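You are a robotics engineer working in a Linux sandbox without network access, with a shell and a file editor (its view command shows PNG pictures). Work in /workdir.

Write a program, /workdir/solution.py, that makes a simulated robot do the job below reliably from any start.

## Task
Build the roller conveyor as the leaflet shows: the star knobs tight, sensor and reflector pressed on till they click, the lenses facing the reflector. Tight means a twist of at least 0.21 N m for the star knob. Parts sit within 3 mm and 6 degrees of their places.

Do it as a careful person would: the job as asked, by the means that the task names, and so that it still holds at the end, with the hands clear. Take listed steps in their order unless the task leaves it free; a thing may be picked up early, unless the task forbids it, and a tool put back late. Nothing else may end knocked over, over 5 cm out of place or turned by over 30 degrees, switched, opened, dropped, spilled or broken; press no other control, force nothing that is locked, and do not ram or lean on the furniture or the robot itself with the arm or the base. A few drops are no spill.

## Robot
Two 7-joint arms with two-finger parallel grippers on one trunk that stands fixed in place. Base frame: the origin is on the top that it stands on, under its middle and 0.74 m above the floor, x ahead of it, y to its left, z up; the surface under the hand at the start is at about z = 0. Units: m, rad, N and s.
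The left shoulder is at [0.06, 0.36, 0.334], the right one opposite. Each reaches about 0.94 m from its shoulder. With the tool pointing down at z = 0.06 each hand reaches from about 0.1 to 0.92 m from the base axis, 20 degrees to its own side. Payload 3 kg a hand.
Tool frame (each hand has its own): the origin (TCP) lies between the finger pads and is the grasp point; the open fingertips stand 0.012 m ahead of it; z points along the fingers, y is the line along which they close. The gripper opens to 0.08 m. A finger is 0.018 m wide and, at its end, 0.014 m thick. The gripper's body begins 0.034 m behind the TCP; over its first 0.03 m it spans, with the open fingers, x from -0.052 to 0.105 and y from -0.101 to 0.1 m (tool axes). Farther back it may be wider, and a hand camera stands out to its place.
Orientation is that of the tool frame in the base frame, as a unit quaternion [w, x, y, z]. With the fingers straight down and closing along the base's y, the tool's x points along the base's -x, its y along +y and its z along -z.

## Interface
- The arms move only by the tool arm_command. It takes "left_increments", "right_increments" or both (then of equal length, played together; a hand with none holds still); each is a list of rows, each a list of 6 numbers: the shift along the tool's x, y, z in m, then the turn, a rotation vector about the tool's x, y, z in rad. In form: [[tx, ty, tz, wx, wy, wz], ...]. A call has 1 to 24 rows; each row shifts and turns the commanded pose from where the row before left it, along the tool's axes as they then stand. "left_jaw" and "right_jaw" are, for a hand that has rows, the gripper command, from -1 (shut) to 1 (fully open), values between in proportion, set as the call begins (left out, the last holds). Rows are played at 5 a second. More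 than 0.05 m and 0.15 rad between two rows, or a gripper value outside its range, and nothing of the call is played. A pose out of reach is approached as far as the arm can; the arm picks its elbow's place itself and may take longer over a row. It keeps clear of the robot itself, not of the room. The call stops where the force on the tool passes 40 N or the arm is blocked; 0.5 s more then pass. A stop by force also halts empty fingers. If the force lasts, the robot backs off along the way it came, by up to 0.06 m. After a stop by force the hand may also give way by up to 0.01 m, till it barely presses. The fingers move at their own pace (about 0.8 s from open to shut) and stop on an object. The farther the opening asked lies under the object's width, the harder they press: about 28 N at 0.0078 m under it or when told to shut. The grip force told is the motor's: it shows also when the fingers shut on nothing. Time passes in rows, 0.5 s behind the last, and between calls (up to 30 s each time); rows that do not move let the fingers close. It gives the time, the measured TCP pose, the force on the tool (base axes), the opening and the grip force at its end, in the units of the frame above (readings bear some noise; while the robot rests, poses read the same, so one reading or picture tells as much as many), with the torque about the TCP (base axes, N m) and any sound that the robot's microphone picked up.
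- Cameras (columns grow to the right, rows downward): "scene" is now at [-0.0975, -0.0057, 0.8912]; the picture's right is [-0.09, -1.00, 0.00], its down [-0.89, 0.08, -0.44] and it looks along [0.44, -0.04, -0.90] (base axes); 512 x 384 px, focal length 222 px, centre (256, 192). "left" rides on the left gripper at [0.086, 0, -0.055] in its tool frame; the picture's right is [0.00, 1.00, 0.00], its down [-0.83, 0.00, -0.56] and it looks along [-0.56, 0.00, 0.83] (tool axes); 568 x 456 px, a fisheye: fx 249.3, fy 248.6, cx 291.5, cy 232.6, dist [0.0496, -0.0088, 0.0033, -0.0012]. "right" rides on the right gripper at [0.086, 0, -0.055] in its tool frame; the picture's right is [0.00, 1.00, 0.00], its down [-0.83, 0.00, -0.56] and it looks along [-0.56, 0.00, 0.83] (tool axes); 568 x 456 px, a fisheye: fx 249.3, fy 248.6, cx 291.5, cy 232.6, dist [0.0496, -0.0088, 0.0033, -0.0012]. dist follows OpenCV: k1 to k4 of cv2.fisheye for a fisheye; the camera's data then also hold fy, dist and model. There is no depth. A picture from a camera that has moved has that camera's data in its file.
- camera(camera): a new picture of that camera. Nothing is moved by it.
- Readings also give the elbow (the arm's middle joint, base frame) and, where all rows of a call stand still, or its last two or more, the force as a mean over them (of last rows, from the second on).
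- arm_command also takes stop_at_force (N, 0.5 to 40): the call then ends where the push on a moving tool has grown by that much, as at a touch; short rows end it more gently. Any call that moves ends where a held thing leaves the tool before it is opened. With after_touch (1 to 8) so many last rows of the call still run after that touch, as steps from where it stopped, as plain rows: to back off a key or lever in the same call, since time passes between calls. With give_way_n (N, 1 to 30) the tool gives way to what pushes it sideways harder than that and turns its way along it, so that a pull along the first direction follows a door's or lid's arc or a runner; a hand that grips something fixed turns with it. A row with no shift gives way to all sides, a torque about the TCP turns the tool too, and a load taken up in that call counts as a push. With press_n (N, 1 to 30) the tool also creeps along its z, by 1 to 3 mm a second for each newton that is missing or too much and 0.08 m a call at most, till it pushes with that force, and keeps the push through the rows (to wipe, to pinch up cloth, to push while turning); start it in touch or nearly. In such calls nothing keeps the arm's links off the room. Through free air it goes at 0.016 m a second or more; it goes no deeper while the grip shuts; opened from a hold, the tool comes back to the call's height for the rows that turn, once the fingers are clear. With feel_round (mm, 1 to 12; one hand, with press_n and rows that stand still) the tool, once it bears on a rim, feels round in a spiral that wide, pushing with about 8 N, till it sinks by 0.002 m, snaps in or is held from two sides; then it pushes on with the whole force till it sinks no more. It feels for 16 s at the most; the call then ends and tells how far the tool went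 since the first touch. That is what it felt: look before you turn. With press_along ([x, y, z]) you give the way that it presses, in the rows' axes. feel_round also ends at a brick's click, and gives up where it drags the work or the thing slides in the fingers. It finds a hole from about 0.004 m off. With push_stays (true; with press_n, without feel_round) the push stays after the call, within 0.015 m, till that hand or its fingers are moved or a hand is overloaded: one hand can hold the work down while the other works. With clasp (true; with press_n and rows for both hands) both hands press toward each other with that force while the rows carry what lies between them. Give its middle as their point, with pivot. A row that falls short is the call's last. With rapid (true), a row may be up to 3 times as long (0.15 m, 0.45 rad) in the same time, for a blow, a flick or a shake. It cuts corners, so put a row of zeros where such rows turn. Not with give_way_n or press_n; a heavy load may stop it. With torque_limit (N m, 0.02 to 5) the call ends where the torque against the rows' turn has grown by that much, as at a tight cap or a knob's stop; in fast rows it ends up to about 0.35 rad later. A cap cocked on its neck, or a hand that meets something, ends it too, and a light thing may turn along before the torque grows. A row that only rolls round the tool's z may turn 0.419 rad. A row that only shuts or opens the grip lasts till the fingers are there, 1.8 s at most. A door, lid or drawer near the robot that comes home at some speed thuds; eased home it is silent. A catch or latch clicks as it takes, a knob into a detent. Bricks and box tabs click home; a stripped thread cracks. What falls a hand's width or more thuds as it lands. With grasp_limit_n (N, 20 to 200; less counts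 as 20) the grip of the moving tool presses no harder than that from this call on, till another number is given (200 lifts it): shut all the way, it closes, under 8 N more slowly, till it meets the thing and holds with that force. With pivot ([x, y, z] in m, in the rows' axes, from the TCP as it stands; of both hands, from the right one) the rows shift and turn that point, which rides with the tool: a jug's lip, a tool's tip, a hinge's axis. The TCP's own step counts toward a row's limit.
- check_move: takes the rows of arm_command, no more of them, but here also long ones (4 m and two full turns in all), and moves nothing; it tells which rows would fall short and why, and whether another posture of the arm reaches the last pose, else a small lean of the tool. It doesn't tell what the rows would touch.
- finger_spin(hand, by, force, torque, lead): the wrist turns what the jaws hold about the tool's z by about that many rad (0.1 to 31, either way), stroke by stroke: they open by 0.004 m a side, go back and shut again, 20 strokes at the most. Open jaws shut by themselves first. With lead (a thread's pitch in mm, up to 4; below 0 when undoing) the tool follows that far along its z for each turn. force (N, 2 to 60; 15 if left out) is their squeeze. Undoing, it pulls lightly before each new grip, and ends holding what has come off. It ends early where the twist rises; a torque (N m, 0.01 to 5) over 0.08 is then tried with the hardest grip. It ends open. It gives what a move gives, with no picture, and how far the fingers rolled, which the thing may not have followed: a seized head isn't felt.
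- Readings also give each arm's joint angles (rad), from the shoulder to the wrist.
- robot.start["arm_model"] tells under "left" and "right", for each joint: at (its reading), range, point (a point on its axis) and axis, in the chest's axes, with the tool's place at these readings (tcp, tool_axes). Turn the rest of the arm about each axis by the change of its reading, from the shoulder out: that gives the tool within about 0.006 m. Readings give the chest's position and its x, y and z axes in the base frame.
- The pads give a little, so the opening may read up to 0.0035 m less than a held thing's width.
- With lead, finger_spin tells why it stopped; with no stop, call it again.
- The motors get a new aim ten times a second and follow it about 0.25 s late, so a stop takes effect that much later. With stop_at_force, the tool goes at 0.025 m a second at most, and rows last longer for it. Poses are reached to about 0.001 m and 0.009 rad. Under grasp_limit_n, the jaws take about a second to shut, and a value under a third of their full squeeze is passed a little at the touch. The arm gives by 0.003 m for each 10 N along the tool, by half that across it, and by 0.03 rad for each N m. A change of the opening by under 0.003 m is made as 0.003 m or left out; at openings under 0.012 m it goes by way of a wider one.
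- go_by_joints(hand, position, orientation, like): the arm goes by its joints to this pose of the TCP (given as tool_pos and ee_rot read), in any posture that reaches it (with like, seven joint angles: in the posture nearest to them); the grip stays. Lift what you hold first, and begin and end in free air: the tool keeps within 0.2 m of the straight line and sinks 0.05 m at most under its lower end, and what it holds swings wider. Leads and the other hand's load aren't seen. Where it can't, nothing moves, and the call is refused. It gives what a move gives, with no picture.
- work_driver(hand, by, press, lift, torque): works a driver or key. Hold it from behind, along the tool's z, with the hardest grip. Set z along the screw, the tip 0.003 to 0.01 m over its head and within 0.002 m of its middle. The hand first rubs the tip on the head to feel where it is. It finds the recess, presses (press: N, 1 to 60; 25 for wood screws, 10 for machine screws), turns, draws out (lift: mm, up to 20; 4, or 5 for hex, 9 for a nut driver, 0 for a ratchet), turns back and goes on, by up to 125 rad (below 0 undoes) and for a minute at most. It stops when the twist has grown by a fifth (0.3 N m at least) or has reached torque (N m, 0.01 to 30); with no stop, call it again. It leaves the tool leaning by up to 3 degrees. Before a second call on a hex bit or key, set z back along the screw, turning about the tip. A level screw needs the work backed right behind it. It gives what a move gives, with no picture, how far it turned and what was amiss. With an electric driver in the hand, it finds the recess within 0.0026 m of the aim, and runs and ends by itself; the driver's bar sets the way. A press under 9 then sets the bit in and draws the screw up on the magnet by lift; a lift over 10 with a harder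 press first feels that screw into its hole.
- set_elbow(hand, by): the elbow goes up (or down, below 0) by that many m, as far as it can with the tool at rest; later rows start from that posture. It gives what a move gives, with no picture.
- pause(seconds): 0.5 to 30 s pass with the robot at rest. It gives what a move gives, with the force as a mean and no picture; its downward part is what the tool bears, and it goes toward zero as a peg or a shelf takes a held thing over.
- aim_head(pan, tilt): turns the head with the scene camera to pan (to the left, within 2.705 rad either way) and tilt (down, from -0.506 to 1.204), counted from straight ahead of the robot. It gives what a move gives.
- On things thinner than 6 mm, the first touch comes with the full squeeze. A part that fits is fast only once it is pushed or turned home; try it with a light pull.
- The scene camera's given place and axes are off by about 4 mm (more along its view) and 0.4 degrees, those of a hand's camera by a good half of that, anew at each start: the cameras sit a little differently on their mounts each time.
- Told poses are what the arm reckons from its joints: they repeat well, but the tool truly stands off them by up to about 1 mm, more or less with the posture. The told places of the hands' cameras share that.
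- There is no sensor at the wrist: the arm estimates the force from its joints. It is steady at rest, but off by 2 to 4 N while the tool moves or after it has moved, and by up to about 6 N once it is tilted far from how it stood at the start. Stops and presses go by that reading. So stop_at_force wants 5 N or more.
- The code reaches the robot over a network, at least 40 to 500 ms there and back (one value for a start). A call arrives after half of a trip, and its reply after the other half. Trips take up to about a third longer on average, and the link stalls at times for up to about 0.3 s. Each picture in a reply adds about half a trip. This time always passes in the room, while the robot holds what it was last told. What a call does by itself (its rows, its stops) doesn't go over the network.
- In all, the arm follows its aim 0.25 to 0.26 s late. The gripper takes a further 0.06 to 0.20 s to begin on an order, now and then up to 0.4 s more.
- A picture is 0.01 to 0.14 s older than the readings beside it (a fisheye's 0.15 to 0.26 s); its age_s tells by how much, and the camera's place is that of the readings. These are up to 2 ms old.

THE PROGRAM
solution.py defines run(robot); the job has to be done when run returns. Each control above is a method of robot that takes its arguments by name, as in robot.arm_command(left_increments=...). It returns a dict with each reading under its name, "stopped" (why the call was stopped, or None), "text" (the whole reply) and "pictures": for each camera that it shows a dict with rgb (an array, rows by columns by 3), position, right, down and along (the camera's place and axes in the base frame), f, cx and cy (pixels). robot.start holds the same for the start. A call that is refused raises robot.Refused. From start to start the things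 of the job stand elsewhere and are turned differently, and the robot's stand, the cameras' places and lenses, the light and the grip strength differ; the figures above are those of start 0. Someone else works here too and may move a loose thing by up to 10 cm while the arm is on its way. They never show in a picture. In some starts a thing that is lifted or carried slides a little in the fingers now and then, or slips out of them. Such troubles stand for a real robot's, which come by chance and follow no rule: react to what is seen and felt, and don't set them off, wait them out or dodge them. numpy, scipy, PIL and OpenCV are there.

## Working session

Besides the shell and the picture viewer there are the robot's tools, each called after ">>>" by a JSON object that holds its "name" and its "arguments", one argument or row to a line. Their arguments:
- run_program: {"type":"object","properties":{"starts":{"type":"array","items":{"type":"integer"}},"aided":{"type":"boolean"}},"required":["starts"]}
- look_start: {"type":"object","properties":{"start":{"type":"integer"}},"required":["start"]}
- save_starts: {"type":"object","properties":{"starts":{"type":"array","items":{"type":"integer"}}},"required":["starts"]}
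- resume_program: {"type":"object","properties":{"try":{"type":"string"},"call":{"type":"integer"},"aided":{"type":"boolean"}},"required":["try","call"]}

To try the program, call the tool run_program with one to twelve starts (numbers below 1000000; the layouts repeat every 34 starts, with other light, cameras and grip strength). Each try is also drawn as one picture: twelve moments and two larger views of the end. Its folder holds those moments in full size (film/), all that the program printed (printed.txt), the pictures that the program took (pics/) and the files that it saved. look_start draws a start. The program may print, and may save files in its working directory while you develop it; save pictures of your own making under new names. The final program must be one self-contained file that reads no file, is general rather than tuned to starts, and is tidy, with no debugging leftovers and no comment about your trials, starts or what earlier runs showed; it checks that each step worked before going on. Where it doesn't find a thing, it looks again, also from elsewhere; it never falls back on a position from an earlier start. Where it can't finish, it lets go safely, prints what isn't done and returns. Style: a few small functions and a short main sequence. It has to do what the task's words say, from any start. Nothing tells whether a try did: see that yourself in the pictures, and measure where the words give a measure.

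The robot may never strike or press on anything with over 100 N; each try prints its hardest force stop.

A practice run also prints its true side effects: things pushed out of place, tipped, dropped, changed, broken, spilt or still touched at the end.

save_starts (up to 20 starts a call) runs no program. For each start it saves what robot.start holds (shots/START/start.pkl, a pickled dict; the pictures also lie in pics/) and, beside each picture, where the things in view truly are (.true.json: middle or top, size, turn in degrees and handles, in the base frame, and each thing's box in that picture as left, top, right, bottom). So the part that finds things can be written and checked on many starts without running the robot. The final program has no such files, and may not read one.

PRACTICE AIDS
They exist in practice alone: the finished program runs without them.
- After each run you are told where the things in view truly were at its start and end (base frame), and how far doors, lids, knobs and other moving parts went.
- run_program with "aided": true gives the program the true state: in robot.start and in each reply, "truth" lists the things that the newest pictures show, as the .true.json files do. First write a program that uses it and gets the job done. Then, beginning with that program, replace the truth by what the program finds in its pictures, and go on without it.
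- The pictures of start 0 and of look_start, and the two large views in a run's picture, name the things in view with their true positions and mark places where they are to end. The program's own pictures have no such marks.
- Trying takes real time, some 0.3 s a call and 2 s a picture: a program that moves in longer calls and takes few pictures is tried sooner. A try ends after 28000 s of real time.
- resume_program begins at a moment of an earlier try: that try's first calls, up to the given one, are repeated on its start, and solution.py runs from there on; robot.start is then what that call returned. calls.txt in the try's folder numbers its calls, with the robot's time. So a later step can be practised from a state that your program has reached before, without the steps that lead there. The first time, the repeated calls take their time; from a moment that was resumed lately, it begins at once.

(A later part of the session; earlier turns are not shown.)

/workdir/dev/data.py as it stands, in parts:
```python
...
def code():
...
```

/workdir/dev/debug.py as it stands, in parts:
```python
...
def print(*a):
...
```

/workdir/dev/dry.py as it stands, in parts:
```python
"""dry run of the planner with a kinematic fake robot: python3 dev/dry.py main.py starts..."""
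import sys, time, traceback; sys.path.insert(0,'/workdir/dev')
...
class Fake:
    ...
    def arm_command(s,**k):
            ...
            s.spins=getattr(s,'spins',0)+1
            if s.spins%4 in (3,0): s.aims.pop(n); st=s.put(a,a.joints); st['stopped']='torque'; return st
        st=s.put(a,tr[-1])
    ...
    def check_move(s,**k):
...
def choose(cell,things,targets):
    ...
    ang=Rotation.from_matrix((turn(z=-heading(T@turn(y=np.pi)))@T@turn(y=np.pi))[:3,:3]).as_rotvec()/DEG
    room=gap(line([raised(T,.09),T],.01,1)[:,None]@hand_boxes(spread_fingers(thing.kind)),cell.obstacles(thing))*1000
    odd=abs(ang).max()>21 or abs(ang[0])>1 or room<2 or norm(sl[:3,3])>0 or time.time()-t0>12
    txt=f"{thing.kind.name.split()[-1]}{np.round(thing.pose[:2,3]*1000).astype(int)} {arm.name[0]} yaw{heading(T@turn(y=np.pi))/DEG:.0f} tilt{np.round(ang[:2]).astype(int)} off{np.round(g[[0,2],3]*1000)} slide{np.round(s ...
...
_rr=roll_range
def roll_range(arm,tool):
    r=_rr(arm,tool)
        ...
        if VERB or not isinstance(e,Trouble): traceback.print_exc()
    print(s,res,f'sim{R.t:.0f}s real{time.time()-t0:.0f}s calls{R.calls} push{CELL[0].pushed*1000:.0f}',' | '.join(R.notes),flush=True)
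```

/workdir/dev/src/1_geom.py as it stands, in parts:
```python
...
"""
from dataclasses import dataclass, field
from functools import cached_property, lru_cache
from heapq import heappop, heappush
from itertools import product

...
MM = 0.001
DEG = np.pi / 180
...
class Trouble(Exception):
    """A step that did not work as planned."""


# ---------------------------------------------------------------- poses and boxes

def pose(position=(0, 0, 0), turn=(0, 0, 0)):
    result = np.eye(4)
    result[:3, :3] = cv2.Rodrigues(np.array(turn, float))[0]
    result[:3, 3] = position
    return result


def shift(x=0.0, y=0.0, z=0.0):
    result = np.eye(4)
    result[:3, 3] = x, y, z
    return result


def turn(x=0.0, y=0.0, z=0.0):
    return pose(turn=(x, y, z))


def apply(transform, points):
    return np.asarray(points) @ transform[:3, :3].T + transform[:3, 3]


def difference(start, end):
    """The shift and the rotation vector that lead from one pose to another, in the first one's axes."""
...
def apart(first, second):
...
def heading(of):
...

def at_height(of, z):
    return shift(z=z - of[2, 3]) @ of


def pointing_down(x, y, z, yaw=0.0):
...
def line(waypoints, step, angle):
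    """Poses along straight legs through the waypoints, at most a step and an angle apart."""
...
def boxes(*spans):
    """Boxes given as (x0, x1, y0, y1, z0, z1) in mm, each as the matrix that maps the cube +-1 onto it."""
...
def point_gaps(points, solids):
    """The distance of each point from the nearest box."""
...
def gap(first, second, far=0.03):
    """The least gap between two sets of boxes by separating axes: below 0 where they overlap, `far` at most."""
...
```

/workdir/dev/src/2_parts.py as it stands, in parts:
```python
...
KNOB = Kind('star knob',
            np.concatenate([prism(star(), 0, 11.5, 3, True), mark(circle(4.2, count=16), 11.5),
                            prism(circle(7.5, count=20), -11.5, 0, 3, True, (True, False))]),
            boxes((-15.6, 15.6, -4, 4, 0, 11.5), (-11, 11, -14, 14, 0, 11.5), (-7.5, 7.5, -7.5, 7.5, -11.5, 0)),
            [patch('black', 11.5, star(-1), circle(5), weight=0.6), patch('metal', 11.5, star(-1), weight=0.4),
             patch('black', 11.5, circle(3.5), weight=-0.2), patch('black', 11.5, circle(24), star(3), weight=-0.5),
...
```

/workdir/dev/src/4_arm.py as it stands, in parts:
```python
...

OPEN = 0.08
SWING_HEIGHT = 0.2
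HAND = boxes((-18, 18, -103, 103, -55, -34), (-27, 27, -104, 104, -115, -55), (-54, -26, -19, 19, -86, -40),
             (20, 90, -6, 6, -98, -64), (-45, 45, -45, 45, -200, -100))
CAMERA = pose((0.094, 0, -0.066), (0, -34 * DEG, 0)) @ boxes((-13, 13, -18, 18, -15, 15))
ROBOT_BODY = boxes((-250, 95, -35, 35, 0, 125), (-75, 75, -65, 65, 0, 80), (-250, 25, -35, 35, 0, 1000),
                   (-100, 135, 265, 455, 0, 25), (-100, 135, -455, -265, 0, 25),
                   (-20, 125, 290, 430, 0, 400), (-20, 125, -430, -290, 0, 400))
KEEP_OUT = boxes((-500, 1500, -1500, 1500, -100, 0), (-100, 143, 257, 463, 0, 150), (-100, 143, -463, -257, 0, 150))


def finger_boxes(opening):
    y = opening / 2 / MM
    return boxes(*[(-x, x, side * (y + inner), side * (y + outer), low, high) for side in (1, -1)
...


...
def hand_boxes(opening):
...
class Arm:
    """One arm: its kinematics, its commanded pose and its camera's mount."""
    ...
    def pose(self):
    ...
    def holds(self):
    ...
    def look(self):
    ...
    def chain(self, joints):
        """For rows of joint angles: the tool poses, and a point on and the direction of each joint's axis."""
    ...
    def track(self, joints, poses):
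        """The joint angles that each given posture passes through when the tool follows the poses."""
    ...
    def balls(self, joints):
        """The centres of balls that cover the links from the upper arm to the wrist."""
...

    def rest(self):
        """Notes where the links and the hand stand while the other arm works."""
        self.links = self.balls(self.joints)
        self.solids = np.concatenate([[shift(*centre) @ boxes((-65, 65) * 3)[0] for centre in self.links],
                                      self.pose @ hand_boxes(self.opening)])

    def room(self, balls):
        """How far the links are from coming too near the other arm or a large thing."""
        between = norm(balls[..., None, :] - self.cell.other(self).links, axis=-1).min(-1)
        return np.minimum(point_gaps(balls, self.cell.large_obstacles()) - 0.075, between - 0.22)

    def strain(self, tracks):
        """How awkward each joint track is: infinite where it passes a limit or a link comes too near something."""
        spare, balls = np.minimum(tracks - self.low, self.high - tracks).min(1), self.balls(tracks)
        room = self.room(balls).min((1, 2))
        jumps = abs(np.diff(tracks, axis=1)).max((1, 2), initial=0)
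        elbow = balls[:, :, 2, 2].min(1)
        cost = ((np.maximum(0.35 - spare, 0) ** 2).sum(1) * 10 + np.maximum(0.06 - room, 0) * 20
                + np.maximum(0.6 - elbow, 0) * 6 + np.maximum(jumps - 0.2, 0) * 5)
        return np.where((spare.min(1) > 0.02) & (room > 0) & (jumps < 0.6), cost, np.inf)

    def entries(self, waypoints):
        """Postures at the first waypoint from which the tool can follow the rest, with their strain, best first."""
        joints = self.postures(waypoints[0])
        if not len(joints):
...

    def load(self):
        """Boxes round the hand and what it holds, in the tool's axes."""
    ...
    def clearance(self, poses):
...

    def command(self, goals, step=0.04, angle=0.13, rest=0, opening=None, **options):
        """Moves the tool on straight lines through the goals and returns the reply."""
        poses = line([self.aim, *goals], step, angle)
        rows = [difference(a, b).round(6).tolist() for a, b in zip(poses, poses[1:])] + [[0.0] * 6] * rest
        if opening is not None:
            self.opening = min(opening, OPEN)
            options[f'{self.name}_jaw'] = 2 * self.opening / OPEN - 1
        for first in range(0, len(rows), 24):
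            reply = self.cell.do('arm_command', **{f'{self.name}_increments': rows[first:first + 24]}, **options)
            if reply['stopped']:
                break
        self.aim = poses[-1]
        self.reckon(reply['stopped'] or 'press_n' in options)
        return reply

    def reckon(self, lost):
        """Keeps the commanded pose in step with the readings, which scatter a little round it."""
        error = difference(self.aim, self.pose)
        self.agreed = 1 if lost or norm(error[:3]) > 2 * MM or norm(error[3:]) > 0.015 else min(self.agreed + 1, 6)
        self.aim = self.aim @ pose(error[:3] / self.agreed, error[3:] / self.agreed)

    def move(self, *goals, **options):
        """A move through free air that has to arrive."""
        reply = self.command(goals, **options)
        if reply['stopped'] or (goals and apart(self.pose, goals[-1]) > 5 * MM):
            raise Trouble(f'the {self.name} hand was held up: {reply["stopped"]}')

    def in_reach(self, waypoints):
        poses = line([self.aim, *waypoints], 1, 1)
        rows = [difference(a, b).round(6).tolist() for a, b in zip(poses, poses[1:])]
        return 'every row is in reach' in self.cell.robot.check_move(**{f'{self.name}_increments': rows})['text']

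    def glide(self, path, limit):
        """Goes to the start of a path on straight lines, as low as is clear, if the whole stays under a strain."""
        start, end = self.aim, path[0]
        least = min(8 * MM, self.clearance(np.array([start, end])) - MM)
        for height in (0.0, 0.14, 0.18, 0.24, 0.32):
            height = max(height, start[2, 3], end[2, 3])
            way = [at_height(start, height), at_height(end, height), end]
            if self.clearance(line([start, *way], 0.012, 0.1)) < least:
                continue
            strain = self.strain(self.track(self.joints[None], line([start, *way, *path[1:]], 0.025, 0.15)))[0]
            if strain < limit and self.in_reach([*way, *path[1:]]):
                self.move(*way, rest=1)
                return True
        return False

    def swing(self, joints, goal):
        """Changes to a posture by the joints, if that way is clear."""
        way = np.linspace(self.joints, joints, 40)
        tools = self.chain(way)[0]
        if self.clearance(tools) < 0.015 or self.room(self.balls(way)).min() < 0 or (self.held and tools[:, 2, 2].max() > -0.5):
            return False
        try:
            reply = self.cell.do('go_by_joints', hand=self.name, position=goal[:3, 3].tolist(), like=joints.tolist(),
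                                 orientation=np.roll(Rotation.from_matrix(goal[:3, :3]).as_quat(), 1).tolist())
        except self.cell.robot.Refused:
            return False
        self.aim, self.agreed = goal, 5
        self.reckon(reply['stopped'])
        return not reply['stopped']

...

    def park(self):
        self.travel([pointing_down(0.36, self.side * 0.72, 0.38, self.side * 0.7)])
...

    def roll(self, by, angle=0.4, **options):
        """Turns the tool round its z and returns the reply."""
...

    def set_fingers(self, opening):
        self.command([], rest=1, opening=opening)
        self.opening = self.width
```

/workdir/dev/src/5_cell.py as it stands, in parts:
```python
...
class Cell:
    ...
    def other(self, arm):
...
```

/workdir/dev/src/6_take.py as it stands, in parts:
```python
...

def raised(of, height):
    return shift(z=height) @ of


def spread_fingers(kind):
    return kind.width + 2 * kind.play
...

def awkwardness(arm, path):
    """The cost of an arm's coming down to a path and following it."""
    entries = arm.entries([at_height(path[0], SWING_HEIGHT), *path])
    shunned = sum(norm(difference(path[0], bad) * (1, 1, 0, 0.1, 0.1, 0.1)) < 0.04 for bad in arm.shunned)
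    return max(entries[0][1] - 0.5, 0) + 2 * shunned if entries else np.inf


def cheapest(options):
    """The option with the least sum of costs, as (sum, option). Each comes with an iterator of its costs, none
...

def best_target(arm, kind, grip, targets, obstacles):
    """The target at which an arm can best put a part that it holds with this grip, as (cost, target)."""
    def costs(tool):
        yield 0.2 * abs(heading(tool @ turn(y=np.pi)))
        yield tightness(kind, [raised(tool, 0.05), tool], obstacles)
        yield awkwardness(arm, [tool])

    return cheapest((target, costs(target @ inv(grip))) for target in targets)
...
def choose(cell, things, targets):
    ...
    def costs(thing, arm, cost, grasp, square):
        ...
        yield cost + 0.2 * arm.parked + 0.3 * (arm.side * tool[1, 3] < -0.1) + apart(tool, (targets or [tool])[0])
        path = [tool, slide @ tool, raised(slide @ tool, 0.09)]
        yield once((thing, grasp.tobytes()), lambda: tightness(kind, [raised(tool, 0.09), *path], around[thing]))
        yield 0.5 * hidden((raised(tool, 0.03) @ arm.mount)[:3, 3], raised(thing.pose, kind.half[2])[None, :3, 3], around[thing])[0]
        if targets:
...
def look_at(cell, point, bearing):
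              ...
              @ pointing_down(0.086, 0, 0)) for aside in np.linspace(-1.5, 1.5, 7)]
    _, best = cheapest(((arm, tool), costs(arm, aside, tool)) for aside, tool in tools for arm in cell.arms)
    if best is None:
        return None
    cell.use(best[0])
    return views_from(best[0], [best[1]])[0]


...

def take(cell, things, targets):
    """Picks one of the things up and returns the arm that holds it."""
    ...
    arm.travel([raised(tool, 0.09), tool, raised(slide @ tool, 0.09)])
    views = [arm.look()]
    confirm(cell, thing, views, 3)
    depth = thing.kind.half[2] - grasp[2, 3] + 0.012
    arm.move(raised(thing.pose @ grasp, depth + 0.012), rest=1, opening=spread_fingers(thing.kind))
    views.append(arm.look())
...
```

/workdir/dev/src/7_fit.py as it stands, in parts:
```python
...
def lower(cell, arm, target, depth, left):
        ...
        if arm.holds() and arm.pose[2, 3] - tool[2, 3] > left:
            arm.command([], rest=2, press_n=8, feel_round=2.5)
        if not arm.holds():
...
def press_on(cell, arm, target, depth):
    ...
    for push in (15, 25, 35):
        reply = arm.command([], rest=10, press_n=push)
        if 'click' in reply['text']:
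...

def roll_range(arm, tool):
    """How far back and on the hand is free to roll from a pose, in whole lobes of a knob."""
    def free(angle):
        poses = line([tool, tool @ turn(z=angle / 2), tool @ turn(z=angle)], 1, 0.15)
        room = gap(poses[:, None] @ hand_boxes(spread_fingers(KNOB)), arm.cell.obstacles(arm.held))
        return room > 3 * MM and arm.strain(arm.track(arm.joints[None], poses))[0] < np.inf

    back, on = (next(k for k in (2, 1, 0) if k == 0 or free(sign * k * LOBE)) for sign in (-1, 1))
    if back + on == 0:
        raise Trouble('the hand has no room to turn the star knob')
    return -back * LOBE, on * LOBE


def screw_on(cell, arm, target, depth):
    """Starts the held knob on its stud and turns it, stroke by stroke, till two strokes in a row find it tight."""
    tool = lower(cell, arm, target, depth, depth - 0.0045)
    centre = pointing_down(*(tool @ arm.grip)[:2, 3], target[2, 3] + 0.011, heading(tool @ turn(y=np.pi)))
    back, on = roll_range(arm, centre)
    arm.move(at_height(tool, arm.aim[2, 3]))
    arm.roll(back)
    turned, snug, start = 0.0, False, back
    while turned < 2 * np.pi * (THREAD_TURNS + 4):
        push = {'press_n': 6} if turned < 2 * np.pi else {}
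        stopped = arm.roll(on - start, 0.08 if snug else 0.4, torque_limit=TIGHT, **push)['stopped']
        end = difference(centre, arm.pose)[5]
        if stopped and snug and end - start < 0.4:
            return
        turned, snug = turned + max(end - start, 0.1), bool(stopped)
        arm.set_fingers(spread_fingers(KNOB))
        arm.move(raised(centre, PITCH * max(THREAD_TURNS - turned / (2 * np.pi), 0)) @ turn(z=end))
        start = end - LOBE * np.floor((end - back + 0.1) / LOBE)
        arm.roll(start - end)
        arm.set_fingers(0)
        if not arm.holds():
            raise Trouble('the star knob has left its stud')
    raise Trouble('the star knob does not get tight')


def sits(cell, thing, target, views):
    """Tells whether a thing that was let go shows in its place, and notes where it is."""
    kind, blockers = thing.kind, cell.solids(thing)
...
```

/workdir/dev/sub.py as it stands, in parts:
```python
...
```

```bash
cd /workdir; cat > /tmp/a.py <<'E'
import sys,re,collections; sys.path.insert(0,'dev')
from data import *
exec(code())
out=pickle.load(open('/tmp/cm.pkl','rb'))
cube=np.array(list(product((-1,-.5,0,.5,1),repeat=3)))
def pts(b): return np.concatenate([apply(s,cube) for s in b])
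parts=dict(fing=pts(finger_boxes(.08)),body=pts(HAND[:2]),rear=pts(HAND[2:3]),cam=pts(CAMERA),upper=pts(HAND[4:]))
F=[]
for o in out:
    F.append([np.hypot(*(apply(o['P'],p)[:,:2]-(0.06,0.36)).T).min()*1000 for p in parts.values()])
F=np.array(F); ok=np.array([o['ok'] for o in out]); L=np.array([o['arm']=='left' for o in out])
np.set_printoptions(precision=0,suppress=True,linewidth=200)
print(list(parts))
for nm,m in (('left',L),('right',~L)):
    print(nm,'ok min',np.sort(F[m&ok],0)[[0,2,5]].tolist().__repr__()[:0]); print(np.sort(F[m&ok],0)[[0,2,5]])
    d=F.min(1)
    for a in range(50,150,10): s=m&(d>=a)&(d<a+10); print(a,s.sum(),ok[s].sum(),end=' | ')
    print()
    for i in np.nonzero(m&~ok&(d>95))[0][:25]:
        P=out[i]['P']; print(P[:3,3]*1000,'yaw',round(heading(P@turn(y=np.pi))/DEG),'z',(P[:3,2]*100),F[i],len(out[i]['q']),out[i]['why'][-12:])
E
python3 /tmp/a.py
```

```text
['fing', 'body', 'rear', 'cam', 'upper']
left ok min 
[[ 95.  67. 106.  84.  90.]
 [105.  85. 109.  96.  98.]
 [109.  88. 113.  98. 102.]]
50 12 0 | 60 26 1 | 70 31 0 | 80 33 6 | 90 49 24 | 100 39 35 | 110 53 49 | 120 46 45 | 130 30 30 | 140 30 29 | 
[218. 264.  81.] yaw -5 z [ 14.  27. -95.] [151. 122. 200.  95. 126.] 10 robot's body
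[170. 192.  76.] yaw 89 z [ 21. -11. -97.] [158. 130. 129. 249. 105.] 7 robot's body
[188. 318.  43.] yaw -161 z [-45. -15. -88.] [ 97. 110. 100. 212. 120.] 5 robot's body
[246. 357.  90.] yaw 169 z [ 17.  27. -95.] [171. 143. 120. 251. 115.] 9 robot's body
[246. 186.  75.] yaw -27 z [ 27. -27. -92.] [224. 179. 242. 122. 131.] 6 robot's body
[223. 463.  96.] yaw -18 z [  2.  21. -98.] [136. 102. 189. 117. 107.] 3 robot's body
[265. 485.  82.] yaw -32 z [ 46.  -4. -89.] [168. 100. 203. 180. 129.] 6 he shoulder)
[234. 407.  96.] yaw 175 z [ 22. -25. -94.] [146. 110. 114. 233.  99.] 14 he shoulder)
[255. 483.  89.] yaw 96 z [ 13.  25. -96.] [160. 101. 205. 177. 132.] 9 robot's body
[186. 270. 105.] yaw 127 z [ -1.  14. -99.] [137. 127. 101. 230. 114.] 7 robot's body
[226. 157.  80.] yaw 141 z [ 55. -18. -81.] [222. 162. 171. 288. 118.] 13 robot's body
[236. 191.  83.] yaw 160 z [ 59.  -0. -81.] [192. 127. 161. 266. 117.] 21 robot's body
[252. 439. 118.] yaw 104 z [-41.  37. -84.] [147. 117. 202. 217. 193.] 14 he shoulder)
[209. 376. 105.] yaw -177 z [ -9.  -9. -99.] [144. 129. 100. 230. 115.] 7 robot's body
[189. 495.  93.] yaw 91 z [ 30.  -8. -95.] [136. 110. 188.  96. 109.] 10 robot's body
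[204. 240.  82.] yaw 123 z [  1.  51. -86.] [159. 171. 147. 270. 176.] 4 robot's body
right ok min 
[[104.  88. 103.  70.  75.]
 [111.  94. 107.  93.  89.]
 [120.  95. 119. 101. 101.]]
50 11 0 | 60 35 1 | 70 37 1 | 80 39 4 | 90 45 20 | 100 48 38 | 110 44 42 | 120 39 37 | 130 25 25 | 140 27 25 | 
[212. 191.  82.] yaw 100 z [ 33. -23. -92.] [184. 143. 142. 263.  99.] 53 he other arm
[257. 168. 103.] yaw 113 z [ 37. -59. -72.] [230. 163. 175. 274.  96.] 53 he other arm
[205. 391. 106.] yaw -39 z [-44.  13. -89.] [102. 100. 170. 109. 132.] 38 he other arm
[264. 380. 112.] yaw -52 z [   7.    6. -100.] [143. 102. 200. 149. 128.] 17 he other arm
[247. 313. 116.] yaw 141 z [   1.   -7. -100.] [163. 143. 134. 255. 128.] 54 he other arm
[251. 217. 102.] yaw 21 z [ 51. -15. -85.] [170.  96. 195. 158.  95.] 44 he other arm
[198. 316.  98.] yaw 167 z [-29. -19. -94.] [132. 131. 101. 231. 125.] 44 he other arm
[264. 261.  95.] yaw 123 z [ 28. -15. -95.] [184. 142. 147. 266. 106.] 53 he other arm
[249. 259.  57.] yaw 68 z [ -1. -29. -96.] [143.  98. 187. 204. 148.] 55 he other arm
[237. 194.  71.] yaw 98 z [ -3. -66. -75.] [177. 106. 170. 247. 134.] 56 he other arm
[209. 230.  65.] yaw -118 z [-13.  -4. -99.] [131.  95. 189. 185. 158.] 24 he other arm
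[227. 254. 104.] yaw 161 z [ 18. -10. -98.] [175. 144. 125. 255. 109.] 52 he other arm
[273. 407.  99.] yaw -131 z [ 33. -11. -94.] [173. 139. 140. 260. 110.] 37 he other arm
[220. 177. 112.] yaw 107 z [ 27. -10. -96.] [210. 179. 166. 294. 145.] 51 he other arm
[253. 193.  75.] yaw -48 z [ 32. -41. -85.] [226. 171. 231. 121. 111.] 25 he other arm
[183. 236.  81.] yaw -117 z [  3.  49. -87.] [118.  95. 183. 156. 154.] 52 he other arm
[229. 480.  90.] yaw -161 z [ 20.  33. -92.] [182. 142. 125. 255.  97.] 39 he other arm
[247. 248.  78.] yaw 152 z [ 35.  10. -93.] [197. 159. 143. 273. 121.] 48 he other arm
[221. 233.  96.] yaw -140 z [-29. -51. -81.] [135.  95. 170. 217. 147.] 31 he other arm
[240. 472.  20.] yaw -76 z [-22.  59. -78.] [141. 102. 186. 207. 164.] 24 robot's body
[151. 172. 111.] yaw 133 z [ -9. -17. -98.] [187. 166. 143. 272. 142.] 52 he other arm
[171. 244.  81.] yaw 131 z [  -4.    7. -100.] [154. 138. 110. 240. 123.] 55 he other arm
[197. 180.  35.] yaw 148 z [ 68.  -6. -73.] [172. 102. 145. 243. 110.] 45 he other arm
[246. 464.  71.] yaw -10 z [  4.  23. -97.] [166. 139. 214. 112. 128.] 44 he other arm
[213. 461. 101.] yaw -10 z [ -0.  24. -97.] [134. 108. 185.  96. 103.] 43 he other arm
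```

```bash
cd /workdir; cat > /tmp/a.py <<'E'
import sys,re,collections; sys.path.insert(0,'dev')
from data import *
exec(code())
out=pickle.load(open('/tmp/cm.pkl','rb'))
class R: start=pickle.load(open('shots/8/start.pkl','rb'))
cell=Cell(R); cube=np.array(list(product((-1,-.5,0,.5,1),repeat=3)))
hp=np.concatenate([apply(s,cube) for s in hand_boxes(.08)])
np.set_printoptions(precision=0,suppress=True,linewidth=200)
def seg(p,a,b):
    t=np.clip((p-a)@(b-a)/((b-a)@(b-a)),0,1); return norm(p-a-t[...,None]*(b-a),axis=-1)
rows={'left':[],'right':[]}
for o in out:
    arm=cell.arms[o['arm']=='right']; oth=cell.other(arm)
    ps=line([o['aim'],o['P']],.02,.1); tr=arm.track(o['start'][None],ps)[0]
    if (tr<arm.low+.02).any() or (tr>arm.high-.02).any(): continue
    hd=min(np.hypot(*(apply(P,hp)[:,:2]-(0.06,0.36)).T).min() for P in ps)
    if hd<.108: continue
    B=arm.balls(tr); OB=oth.balls(o['other'])
    base=seg(B[:,3:],np.array([.06,.36,0]),np.array([.06,.36,.334])).min(0)
    up=seg(B[:,3:],np.array([.06,.36,.334]),OB[2]).min(0)
    rows[o['arm']].append((o['why']=='OK',base.min()*1000,up.min()*1000,norm(B[:,:,None]-OB,axis=-1).min()*1000))
for k,r in rows.items():
    r=np.array(r); print(k,len(r))
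    for j,nm in ((1,'base'),(2,'upper'),(3,'ballball')):
        if k=='left' and j>1: continue
        print(nm,end=': ')
        for a in range(100,260,10): s=(r[:,j]>=a)&(r[:,j]<a+10); print(a,f'{int(r[s,0].sum())}/{s.sum()}',end=' | ')
        print()
print(cell.arms[0].balls(out[0]['other'])*1000)
E
python3 /tmp/a.py
```

```text
left 33
base: 100 0/0 | 110 0/0 | 120 0/0 | 130 0/0 | 140 0/0 | 150 0/0 | 160 0/0 | 170 0/0 | 180 33/33 | 190 0/0 | 200 0/0 | 210 0/0 | 220 0/0 | 230 0/0 | 240 0/0 | 250 0/0 | 
right 160
base: 100 0/0 | 110 0/0 | 120 0/0 | 130 0/0 | 140 0/0 | 150 0/0 | 160 0/0 | 170 0/0 | 180 0/0 | 190 0/0 | 200 3/5 | 210 1/2 | 220 6/7 | 230 14/17 | 240 21/22 | 250 15/15 | 
upper: 100 0/0 | 110 0/0 | 120 0/0 | 130 0/0 | 140 0/0 | 150 0/0 | 160 0/0 | 170 0/0 | 180 0/0 | 190 0/0 | 200 0/0 | 210 0/2 | 220 1/1 | 230 4/5 | 240 6/8 | 250 8/10 | 
ballball: 100 0/0 | 110 0/0 | 120 0/0 | 130 0/0 | 140 0/0 | 150 0/0 | 160 0/0 | 170 0/0 | 180 0/0 | 190 0/0 | 200 0/0 | 210 0/0 | 220 0/0 | 230 0/0 | 240 0/0 | 250 0/0 | 
[[  6. 332. 536.]
 [-21. 318. 636.]
 [ 31. 378. 659.]
 [120. 471. 635.]
 [208. 564. 611.]
 [297. 657. 586.]
 [328. 688. 533.]]
```

```bash
cd /workdir; PYTHONPATH=dev python3 - <<'E'
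from sub import *
sub('1','''    """A step that did not work as planned."""
''','''    """A step that did not work as planned."""


class NoWay(Trouble):
    """A move that was not begun, for want of a clear way."""


def ranked(options):
    """Yields options by their sums of costs, least first, as (sum, option).

    Each option comes with an iterator of its costs, none below 0, which is run only as far as needed.
    """
    queue = [(0.0, index, option, costs) for index, (option, costs) in enumerate(options)]
    while queue:
        total, index, option, costs = heappop(queue)
        cost = next(costs, None)
        if cost is None:
            yield total, option
        elif cost < np.inf:
            heappush(queue, (total + cost, index, option, costs))


def cheapest(options):
    return next(ranked(options), (np.inf, None))
''')
sub('1',"from itertools import product","from itertools import islice, product")
between('6','def cheapest(','def best_target(','')
sub('6',"def raised(of, height):\n    return shift(z=height) @ of\n\n\n","HOVER = 0.06\n\n\n")
sub('1',"def at_height(of, z):","def raised(of, height):\n    return shift(z=height) @ of\n\n\ndef at_height(of, z):")
between('4','ROBOT_BODY = ','def finger_boxes','''ROBOT_BODY = boxes((-250, 95, -35, 35, 0, 125), (-75, 75, -65, 65, 0, 80), (-250, 25, -35, 35, 0, 1000),
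                   (-20, 125, 295, 425, 0, 400), (-20, 125, -425, -295, 0, 400))
KEEP_OUT = np.concatenate([boxes((-500, 1500, -1500, 1500, -100, 0)),
                           *[shift(0.06, y) @ turn(z=k * np.pi / 4) @ boxes((-98, 98, -41, 41, 0, 380))
                             for y in (0.36, -0.36) for k in range(4)]])


''')
sub('4',"SWING_HEIGHT = 0.2\n","")
between('4','    def rest(self)','    def entries(','''    def rest(self):
        """Notes where the links and the hand stand while the other arm works."""
        self.links = np.vstack([self.points[1] + (0, 0, 0.04), self.balls(self.joints)])
        self.solids = np.concatenate([[shift(*centre) @ boxes((-65, 65) * 3)[0] for centre in self.links[1:]],
                                      self.pose @ hand_boxes(self.opening)])

    def room(self, balls):
        """How far the links are from coming too near the other arm or a large thing."""
        between = norm(balls[..., None, :] - self.cell.other(self).links, axis=-1).min(-1)
        return np.minimum(point_gaps(balls, self.cell.large_obstacles()) - 0.075, between - 0.21)

    def strain(self, tracks):
        """How awkward each joint track is: infinite where it passes a limit or a link comes too near something."""
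        spare, balls = np.minimum(tracks - self.low, self.high - tracks).min(1), self.balls(tracks)
        room = self.room(balls).min((1, 2))
        jumps = abs(np.diff(tracks, axis=1)).max((1, 2), initial=0)
        elbow = balls[:, :, 2, 2].min(1)
        cost = ((np.maximum(0.35 - spare, 0) ** 2).sum(1) * 10 + np.maximum(0.06 - room, 0) * 20
                + np.maximum(0.6 - elbow, 0) * 6 + np.maximum(jumps - 0.2, 0) * 5)
        least_spare = min(0.03, np.minimum(self.joints - self.low, self.high - self.joints).min() - 0.02)
        least_room = min(0, self.room(self.balls(self.joints)).min() - 0.005)
        return np.where((spare.min(1) > least_spare) & (room > least_room) & (jumps < 0.6), cost, np.inf)

''')
between('4','    def command(','    def move(','''    def command(self, goals, step=0.04, angle=0.13, rest=0, opening=None, **options):
        """Moves the tool on straight lines through the goals and returns the reply."""
        poses = line([self.aim, *goals], step, angle)
        rows = [difference(a, b).round(6).tolist() for a, b in zip(poses, poses[1:])] + [[0.0] * 6] * rest
        if opening is not None:
            self.opening = min(opening, OPEN)
            options[f'{self.name}_jaw'] = 2 * self.opening / OPEN - 1
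        for first in range(0, len(rows), 24):
            reply = self.cell.do('arm_command', **{f'{self.name}_increments': rows[first:first + 24]}, **options)
            if reply['stopped']:
                break
        self.aim = poses[-1]
        if 'now the measured one' in (reply['stopped'] or ''):
            self.aim, self.agreed = self.pose, 1
        elif reply['stopped']:
            self.aim, self.agreed = min(line(poses, 0.0003, 0.005), key=lambda on: norm(difference(on, self.pose) * LEVER)), 2
        return reply

    def reckon(self):
        """Keeps the commanded pose in step with the readings, which scatter a little round it in free air."""
        error = difference(self.aim, self.pose)
        self.agreed = 1 if norm(error[:3]) > 2 * MM or norm(error[3:]) > 0.015 else min(self.agreed + 1, 6)
        self.aim = self.aim @ pose(error[:3] / self.agreed, error[3:] / self.agreed)

    def press(self, force, goals=(), **options):
        """Pushes straight down with a force while the tool moves through the goals; returns the reply."""
        reply = self.command(goals, press_n=force, press_along=(-self.aim[2, :3]).tolist(), **options)
        self.aim, self.agreed = at_height(self.aim, self.pose[2, 3]), 0
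        return reply

''')
sub('4',"OPEN = 0.08\n","OPEN = 0.08\nLEVER = np.array([1, 1, 1, 0.1, 0.1, 0.1])  # weighs a turn against a shift\n")
between('4','    def move(','    def park(','''    def move(self, *goals, **options):
        """A move through free air that has to arrive."""
        reply = self.command(goals, **options)
        self.reckon()
        if reply['stopped'] or apart(self.pose, goals[-1]) > 8 * MM:
            raise Trouble(f'the {self.name} hand was held up: {reply["stopped"] or "it fell short"}')

    def in_reach(self, waypoints):
        poses = line([self.aim, *waypoints], 1, 1)
        rows = [difference(a, b).round(6).tolist() for a, b in zip(poses, poses[1:])]
        return 'every row is in reach' in self.cell.robot.check_move(**{f'{self.name}_increments': rows})['text']

    def clear(self, way):
        """Tells whether the hand keeps clear of things on a way, or at least as clear as at its ends."""
        least = min(8 * MM, self.clearance(self.aim[None]) - MM, max(self.clearance(np.array([way[0], way[-1]])) - MM, 0))
        return self.clearance(line(way, 0.012, 0.1)) >= least

    def follow(self, way, path, limit=np.inf):
        """Goes by a way to the start of a path, if that is clear and the arm can do both under a strain."""
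        if not (self.clear([self.aim, *way, path[0]])
                and self.strain(self.track(self.joints[None], line([self.aim, *way, *path], 0.025, 0.15)))[0] < limit
                and self.in_reach([*way, *path])):
            return False
        self.move(*way, path[0], rest=1)
        return True

    def glide(self, path, limit):
        """Goes to the start of a path on straight lines, as low as is clear."""
        start, end = self.aim, path[0]
        heights = sorted({max(height, start[2, 3], end[2, 3]) for height in (0.0, 0.14, 0.18, 0.24, 0.32)})
        ways = [[at_height(start, height), at_height(end, height)] for height in heights] + [[]]
        return any(self.follow(way, path, limit) for way in ways)

    def outlets(self, postures, start):
        """The poses in free air to which postures can draw back from a pose, as (cost, index, pose, joints)."""
        results = []
        for pull, height in product((0, 0.3, 0.6, 1), (0.2, 0.28, 0.36)):
            gate = at_height(shift(*pull * ((0.38, 0.0) - start[:2, 3])) @ start, max(height, start[2, 3]))
            if self.clearance(gate[None]) > 0.02 and self.clear([start, gate]):
                tracks = self.track(postures, line([start, gate], 0.025, 0.15))
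                results += [(strain + apart(start, gate), index, gate, track[-1])
                            for index, (track, strain) in enumerate(zip(tracks, self.strain(tracks))) if strain < np.inf]
        return results

    def swing(self, joints, goal):
        """Changes to a posture by the joints; tells whether it got there."""
        try:
            reply = self.cell.do('go_by_joints', hand=self.name, position=goal[:3, 3].tolist(), like=joints.tolist(),
                                 orientation=np.roll(Rotation.from_matrix(goal[:3, :3]).as_quat(), 1).tolist())
        except self.cell.robot.Refused:
            return False
        self.aim, self.agreed = goal, 5
        self.reckon()
        if reply['stopped']:
            raise Trouble(f'the {self.name} hand was held up: {reply["stopped"]}')
        return True

    def change_posture(self, entries, path):
        """Draws back into free air, swings to the posture of one of the entries and goes to the start of the path."""
        def costs(cost, first, second):
            yield cost + 0.08 * norm(second - first)
            way = np.linspace(first, second, 40)
            tools = self.chain(way)[0]
            upright = not self.held or tools[:, 2, 2].max() < -0.5
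            yield 0 if upright and self.clearance(tools) > 0.015 and self.room(self.balls(way)).min() > 0 else np.inf

        inlets = self.outlets(np.array([joints for joints, _ in entries]), path[0])
        for _ in range(4):
            outlets = [(0, 0, None, self.joints)] + self.outlets(self.joints[None], self.aim)
            options = [((out, gate, second, index), costs(leave + enter + entries[index][1], first, second))
                       for leave, _, out, first in outlets for enter, index, gate, second in inlets]
            for _, (out, gate, joints, index) in islice(ranked(options), 12):
                if out is None or self.follow([], [out]):
                    if self.swing(joints, gate) and self.follow([], path):
                        return True
                    inlets = [inlet for inlet in inlets if norm(inlet[3] - joints) > 0.5]
                    break
        return False

    def travel(self, path):
        """Brings the tool to the first pose of a path, in a posture from which it can follow the rest."""
        if self.glide(path, 0.6):
            return
        entries = self.entries(path)[:16]
        if entries and (self.glide(path, entries[0][1] + 0.5) or self.change_posture(entries, path)):
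            return
        if not self.glide(path, np.inf):
            self.shunned.append(path[0])
            raise NoWay(f'the {self.name} arm finds no way to {path[0][:3, 3].round(3)}')

''')
sub('4',"""    def set_fingers(self, opening):
        self.command([], rest=1, opening=opening)
""","""    def set_fingers(self, opening):
        if not opening or self.held or abs(opening - self.opening) > MM:
            self.command([], rest=1, opening=opening)
""")
between('6','def awkwardness(','def best_target(','''def awkwardness(arm, path):
    """The cost of an arm's following a path."""
    entries = arm.entries(path)
    shunned = sum(norm(difference(path[0], bad) * LEVER) < 0.04 for bad in arm.shunned)
    return max(entries[0][1] - 0.5, 0) + 2 * shunned if entries else np.inf


''')
sub('6',"""        yield tightness(kind, [raised(tool, 0.05), tool], obstacles)
        yield awkwardness(arm, [tool])
""","""        yield tightness(kind, [raised(tool, 0.05), tool], obstacles)
        yield awkwardness(arm, [raised(tool, 0.04), tool])
""")
sub('6',"""        path = [tool, slide @ tool, raised(slide @ tool, 0.09)]
        yield once((thing, grasp.tobytes()), lambda: tightness(kind, [raised(tool, 0.09), *path], around[thing]))
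""","""        path = [raised(tool, HOVER), tool, slide @ tool, raised(slide @ tool, HOVER)]
        yield once((thing, grasp.tobytes()), lambda: tightness(kind, path, around[thing]))
""")
between('6','def take(','    views = [arm.look()]','''def approach(cell, things, targets):
    """Brings an open hand over the thing that suits best; returns what was chosen."""
    for _ in range(4):
        thing, arm, grasp, _, slide = choice = choose(cell, things, targets)
        tool = thing.pose @ grasp
        cell.use(arm)
        arm.set_fingers(spread_fingers(thing.kind))
        with suppress(NoWay):
            arm.travel([raised(tool, HOVER), tool, slide @ tool, raised(slide @ tool, HOVER)])
            return choice
    raise Trouble(f'no arm finds a way to the {things[0].kind.name}')


def take(cell, things, targets):
    """Picks one of the things up and returns the arm that holds it."""
    thing, arm, grasp, square, slide = approach(cell, things, targets)
''')
sub('6',"arm.move(raised(thing.pose @ grasp, depth + 0.012), rest=1, opening=spread_fingers(thing.kind))","arm.move(raised(thing.pose @ grasp, depth + 0.012), rest=1)")
sub('1',"from dataclasses import dataclass, field","from contextlib import suppress\nfrom dataclasses import dataclass")
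sub('6',"""    _, best = cheapest(((arm, tool), costs(arm, aside, tool)) for aside, tool in tools for arm in cell.arms)
    if best is None:
        return None
    cell.use(best[0])
    return views_from(best[0], [best[1]])[0]
""","""    options = (((arm, tool), costs(arm, aside, tool)) for aside, tool in tools for arm in cell.arms)
    for _, (arm, tool) in islice(ranked(options), 2):
        cell.use(arm)
        with suppress(NoWay):
            return views_from(arm, [tool])[0]
    return None
""")
sub('7',"arm.command([], rest=2, press_n=8, feel_round=2.5)","arm.press(8, rest=2, feel_round=2.5)")
sub('7',"reply = arm.command([], rest=10, press_n=push)","reply = arm.press(push, rest=10)")
between('7','def roll_range(','def sits(','''def roll_range(arm, tool):
    """How far back and on the hand is free to roll from a pose, in whole lobes of a knob."""
    def free(angle):
        poses = line([tool, tool @ turn(z=angle / 2), tool @ turn(z=angle)], 1, 0.15)
        room = gap(poses[:, None] @ hand_boxes(spread_fingers(KNOB)), arm.cell.obstacles(arm.held))
        joints = arm.track(arm.joints[None], poses)
        return room > 3 * MM and arm.strain(joints)[0] < np.inf and np.minimum(joints - arm.low, arm.high - joints)[0, -1, 6] > 0.1

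    back, on = (next(k for k in (3, 2, 1, 0) if k == 0 or free(sign * k * LOBE)) for sign in (-1, 1))
    if back + on == 0:
        raise Trouble('the hand has no room to turn the star knob')
    while back + on > 4:
        back, on = (back - 1, on) if back > on else (back, on - 1)
    return -back * LOBE, on * LOBE


def screw_on(cell, arm, target, depth):
    """Starts the held knob on its stud and turns it, stroke by stroke, till two strokes in a row find it tight."""
    tool = lower(cell, arm, target, depth, depth - 0.0045)
    centre = pointing_down(*(tool @ arm.grip)[:2, 3], target[2, 3] + 0.011, heading(tool @ turn(y=np.pi)))
    back, on = roll_range(arm, centre)
    turned, snug, end = 0.0, False, 0.0
    while turned < 2 * np.pi * (THREAD_TURNS + 4):
        start = end - LOBE * np.floor((end - back + 0.1) / LOBE)
        level = raised(centre, PITCH * max(THREAD_TURNS - turned / (2 * np.pi), 0))
        arm.set_fingers(spread_fingers(KNOB))
        arm.move(*[level @ turn(z=angle) for angle in np.linspace(end, start, 3)], angle=0.4)
        arm.set_fingers(0)
        if not arm.holds():
            raise Trouble('the star knob has left its stud')
        before, goals = arm.pose, [arm.aim @ turn(z=share * (on - start)) for share in (0.5, 1)]
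        stroke = partial(arm.press, 6) if turned < 2 * np.pi else arm.command
        stopped = stroke(goals, angle=0.08 if snug else 0.4, torque_limit=TIGHT)['stopped']
        end = start + (difference(before, arm.pose)[5] + 0.5) % (2 * np.pi) - 0.5
        if stopped and snug and end - start < 0.4:
            return
        if end - start > 2:
            centre[:2, 3] = (before + arm.pose)[:2, 3] / 2
        turned, snug = turned + max(end - start, 0.1), bool(stopped)
    raise Trouble('the star knob does not get tight')


''')
sub('1',"from functools import cached_property, lru_cache","from functools import cached_property, lru_cache, partial")
between('4','    def roll(','    def set_fingers','')
sub('dev/dry.py',"[raised(T,.09),T]","[raised(T,.06),T]")
sub('dev/dry.py',"odd=abs(ang).max()>21 or abs(ang[0])>1 or room<2 or norm(sl[:3,3])>0 or time.time()-t0>12","odd=abs(ang).max()>35 or room<2 or time.time()-t0>20")
sub('dev/dry.py',"' | '.join(R.notes)","' | '.join(dict.fromkeys(n[:75] for n in R.notes))[:420]")
sub('dev/dry.py',"st['stopped']='torque'","st['stopped']='torque now the measured one'")
E
grep -n "large_obstacles" -A3 dev/src/5*.py | head -8; export OMP_NUM_THREADS=1; (python3 dev/dry.py - 0 5 7 17 18 > /tmp/dry0.txt 2>&1 &) ; python3 dev/dry.py - 23 25 27 28 30 31 > /tmp/dry1.txt 2>&1; cat /tmp/dry0.txt /tmp/dry1.txt
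```

```text
51:    def large_obstacles(self):
52-        fixed = [self.frame.pose @ boxes((-87, 87, -197, 197, -60, 35))] if self.frame else [UNSEEN]
53-        return np.concatenate([KEEP_OUT, ROBOT_BODY, *fixed, self.leaflet.solids if self.leaflet else NOTHING])
54-
0 ok sim604s real118s calls301 push0 !!star knob 2: no arm finds a way to the star knob | LIMIT left [331.   89.  153.2][-90.  155.9  -0. ] | !!end stop: no hand gets at the end stop | !!Stopped: gave up on the end stop. Not done: end stop.
5 ok sim622s real69s calls308 push0 !!star knob 3: no arm finds a way to the star knob | !!light sensor: the front of the light sensor is not to be seen | sensor[ 281 -403] r yaw-14 tilt[ 0 45] off[ 0. 18.] slide[0 0] room20.1 1s | !!end stop: no hand gets at the end stop | !!Stopped: gave up on the end stop. Not done: end stop.
7 ok sim66s real14s calls28 push0 !!drive roller: no hand gets at the star knob | !!Stopped: gave up on the drive roller. Not done: drive roller, steel rolle
17 ok sim656s real74s calls320 push0 LIMIT left [331.   89.  153.2][-90.  155.9  -0. ] | !!light sensor: the front of the light sensor is not to be seen
18 ok sim637s real98s calls306 push0 !!star knob 1: no arm finds a way to the star knob | !!star knob 2: no arm finds a way to the star knob | !!reflector: the front of the reflector is not to be seen | reflector[240 423] l yaw-28 tilt[ 0 45] off[ 0. 18.] slide[0 0] room21.2 2s
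23 ok sim119s real7s calls61 push0 !!drive roller: there is no free spot for the star knob | !!Stopped: gave up on the drive roller. Not done: drive roller, steel rolle
25 ok sim648s real69s calls319 push0 !!star knob 1: no arm finds a way to the star knob | knob[170 291] r yaw131 tilt[  5 -30] off[ 0. 10.] slide[0 0] room1.5 5s | setdown[ 350 -350]
27 ok sim570s real51s calls282 push0 roller[513 295] l yaw84 tilt[0 0] off[0. 4.] slide[0 0] room2.0 0s | knob[365 155] l yaw-93 tilt[0 0] off[ 0. 18.] slide[0 0] room1.8 4s | !!light sensor: the front of the light sensor is not to be seen | !!Stopped: gave up on the light sensor. Not done: light sensor, reflector, 
28 ok sim604s real73s calls294 push0 reflector[256 444] l yaw-16 tilt[ 0 45] off[ 0. 18.] slide[0 0] room21.2 3s
30 ok sim482s real146s calls246 push0 !!star knob 2: no arm finds a way to the star knob | setdown[290 400] | !!star knob 3: no arm finds a way to the star knob | !!star knob 4: no hand gets at the star knob | !!Stopped: gave up on the star knob 4. Not done: star knob 4, light sensor,
31 ok sim475s real70s calls237 push0 !!star knob 1: no arm finds a way to the star knob | !!star knob 4: no hand gets at the star knob | !!Stopped: gave up on the star knob 4. Not done: star knob 4, light sensor,
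```

```bash
cd /workdir; cat > /tmp/x.py <<'E'
import builtins
_tr=Arm.travel
def _t(self,path):
    try: _tr(self,path)
    except NoWay:
        e=self.entries(path)[:16]; inl=self.outlets(np.array([q for q,_ in e]),path[0]) if e else []
        P=path[0]
        builtins.print('NOWAY',self.name,np.round(P[:3,3]*1000),'yaw',round(heading(P@turn(y=np.pi))/DEG),np.round(P[:3,2],2),'entries',len(e),np.round([s for _,s in e[:4]],1),'inlets',len(inl),'outlets',len(self.outlets(self.joints[None],self.aim)),'clear',round(self.clearance(P[None])*1000),'q',np.round(e[0][0],1) if e else '')
        raise
Arm.travel=_t
E
export OMP_NUM_THREADS=1; (python3 dev/dry.py /tmp/x.py 5 > /tmp/dry0.txt 2>&1 &) ; python3 dev/dry.py /tmp/x.py 25 > /tmp/dry1.txt 2>&1; sleep 5; cat /tmp/dry0.txt /tmp/dry1.txt | cut -c1-200; python3 - <<'E'
import pickle
s=pickle.load(open('/workdir/shots/25/start.pkl','rb')); print(s['arm_model']['left']['range'])
E
```

```text
NOWAY right [ 284. -336.   81.] yaw 112 [-0.1 -0.  -1. ] entries 6 [0.6 0.6 0.6 0.7] inlets 0 outlets 12 clear 24 q [ 1.   0.3 -1.   2.7 -2.5 -0.4  0.6]
NOWAY right [ 284. -336.   81.] yaw -68 [-0.1 -0.  -1. ] entries 7 [0.6 0.8 0.8 1.5] inlets 0 outlets 12 clear 24 q [ 0.9  0.3 -0.9  2.7 -2.6 -0.4 -2.5]
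NOWAY right [ 284. -336.   81.] yaw 52 [-0.1  0.1 -1. ] entries 3 [0.7 1.9 2.4] inlets 0 outlets 12 clear 30 q [ 0.6  0.2 -0.7  2.7 -2.6 -0.4  1.6]
NOWAY right [ 284. -336.   81.] yaw -128 [-0. -0. -1.] entries 2 [1.3 2.3] inlets 0 outlets 12 clear 30 q [ 0.7  0.2 -0.8  2.7 -2.7 -0.3 -1.4]
NOWAY right [ 284. -336.   81.] yaw 172 [ 0.   0.1 -1. ] entries 6 [0.7 1.9 2.  2. ] inlets 0 outlets 12 clear 30 q [ 0.   0.1 -0.1  2.8 -2.7 -0.3 -0.4]
NOWAY right [ 293. -351.  128.] yaw -24 [ 0. -0. -1.] entries 4 [0.8 0.9 1.4 1.4] inlets 0 outlets 12 clear 22 q [-1.5  0.3  1.7  2.8  2.5 -0.5 -1.9]
NOWAY right [ 266. -384.  128.] yaw -53 [ 0. -0. -1.] entries 4 [1.1 1.2 1.4 1.5] inlets 0 outlets 12 clear 24 q [-1.8  0.3  1.9  2.8  2.6 -0.5 -1.6]
NOWAY right [ 301. -453.  128.] yaw 33 [ 0.  0. -1.] entries 1 [0.9] inlets 0 outlets 9 clear 30 q [ 0.9  0.2 -1.4  2.7 -2.7 -0.5  1.6]
NOWAY right [ 300. -309.  128.] yaw 5 [ 0.  0. -1.] entries 4 [1.4 1.4 1.6 1.6] inlets 0 outlets 12 clear 29 q [ 2.1 -0.2 -1.7  2.7  2.8 -0.5 -2.6]
NOWAY right [ 281. -403.   96.] yaw -14 [ 0.   0.1 -1. ] entries 3 [0.7 1.7 3.3] inlets 0 outlets 6 clear 7 q [ 1.6 -0.3 -1.7  2.8  2.6 -0.4 -2.6]
5 ok sim622s real74s calls308 push0 !!star knob 3: no arm finds a way to the star knob | !!light sensor: the front of the light sensor is not to be seen | sensor[ 281 -403] r yaw-14 tilt[ 0 45] off[ 0
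NOWAY left [301. 315.  81.] yaw -125 [-0. -0. -1.] entries 3 [0.9 1.1 1.5] inlets 0 outlets 12 clear 30 q [ 0.9  0.2 -0.8  2.7 -2.6 -0.3  0.5]
NOWAY left [301. 315.  81.] yaw -65 [ 0. -0. -1.] entries 2 [1.  4.4] inlets 0 outlets 12 clear 30 q [ 0.6  0.2 -0.6  2.7 -2.8 -0.3  1.7]
NOWAY left [301. 315.  81.] yaw 175 [-0.  -0.1 -1. ] entries 8 [0.5 0.9 1.2 1.2] inlets 0 outlets 12 clear 30 q [ 0.4  0.2 -0.4  2.7 -2.6 -0.3 -0.6]
NOWAY left [301. 315.  81.] yaw 135 [-0.  0. -1.] entries 4 [0.7 1.5 2.  2.9] inlets 0 outlets 12 clear 30 q [ 0.8  0.2 -0.8  2.7 -2.6 -0.3 -1.2]
NOWAY left [301. 315.  81.] yaw 55 [-0.1  0.1 -1. ] entries 7 [0.8 0.9 1.3 1.6] inlets 0 outlets 12 clear 30 q [ 1.   0.3 -1.   2.6 -2.6 -0.4 -2.7]
NOWAY right [ 303. -248.  128.] yaw -22 [ 0. -0. -1.] entries 4 [0.9 1.  1.  1.3] inlets 0 outlets 12 clear 30 q [ 1.6  0.2 -1.3  2.6 -2.6 -0.5 -2.9]
NOWAY right [ 293. -301.   96.] yaw -19 [ 0.2 -0.1 -1. ] entries 4 [0.8 0.8 1.  1.8] inlets 0 outlets 12 clear 30 q [ 1.2  0.  -0.6  2.8  2.6 -0.2 -1.7]
NOWAY right [ 293. -301.   96.] yaw 161 [-0.  0. -1.] entries 9 [1.1 1.2 1.3 1.4] inlets 0 outlets 12 clear 30 q [ 1.   0.2 -0.9  2.7 -2.7 -0.4  0.1]
NOWAY left [283. 289. 128.] yaw 97 [-0.  0. -1.] entries 5 [0.8 1.4 1.4 1.4] inlets 0 outlets 12 clear 18 q [-1.3 -0.3  1.5  2.7 -2.6 -0.5 -1.8]
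NOWAY left [282. 302. 128.] yaw -91 [-0. -0. -1.] entries 1 [1.3] inlets 0 outlets 12 clear 20 q [ 1.8  0.1 -1.7  2.7 -2.8 -0.4  1.4]
NOWAY left [229. 293.  96.] yaw 24 [-0.2 -0.1 -1. ] entries 4 [1.2 1.3 1.5 1.6] inlets 0 outlets 9 clear 13 q [-1.   0.4  1.4  2.8  2.6 -0.4 -1.8]
25 ok sim648s real78s calls319 push0 !!star knob 1: no arm finds a way to the star knob | knob[170 291] r yaw131 tilt[  5 -30] off[ 0. 10.] slide[0 0] room1.5 5s | setdown[ 350 -350]
[[-2.86234, 2.86234], [-1.72788, 1.72788], [-2.86234, 2.86234], [0.10472, 3.03687], [-2.86234, 2.86234], [-0.57596, 3.12414], [-3.64774, 2.07694]]
```

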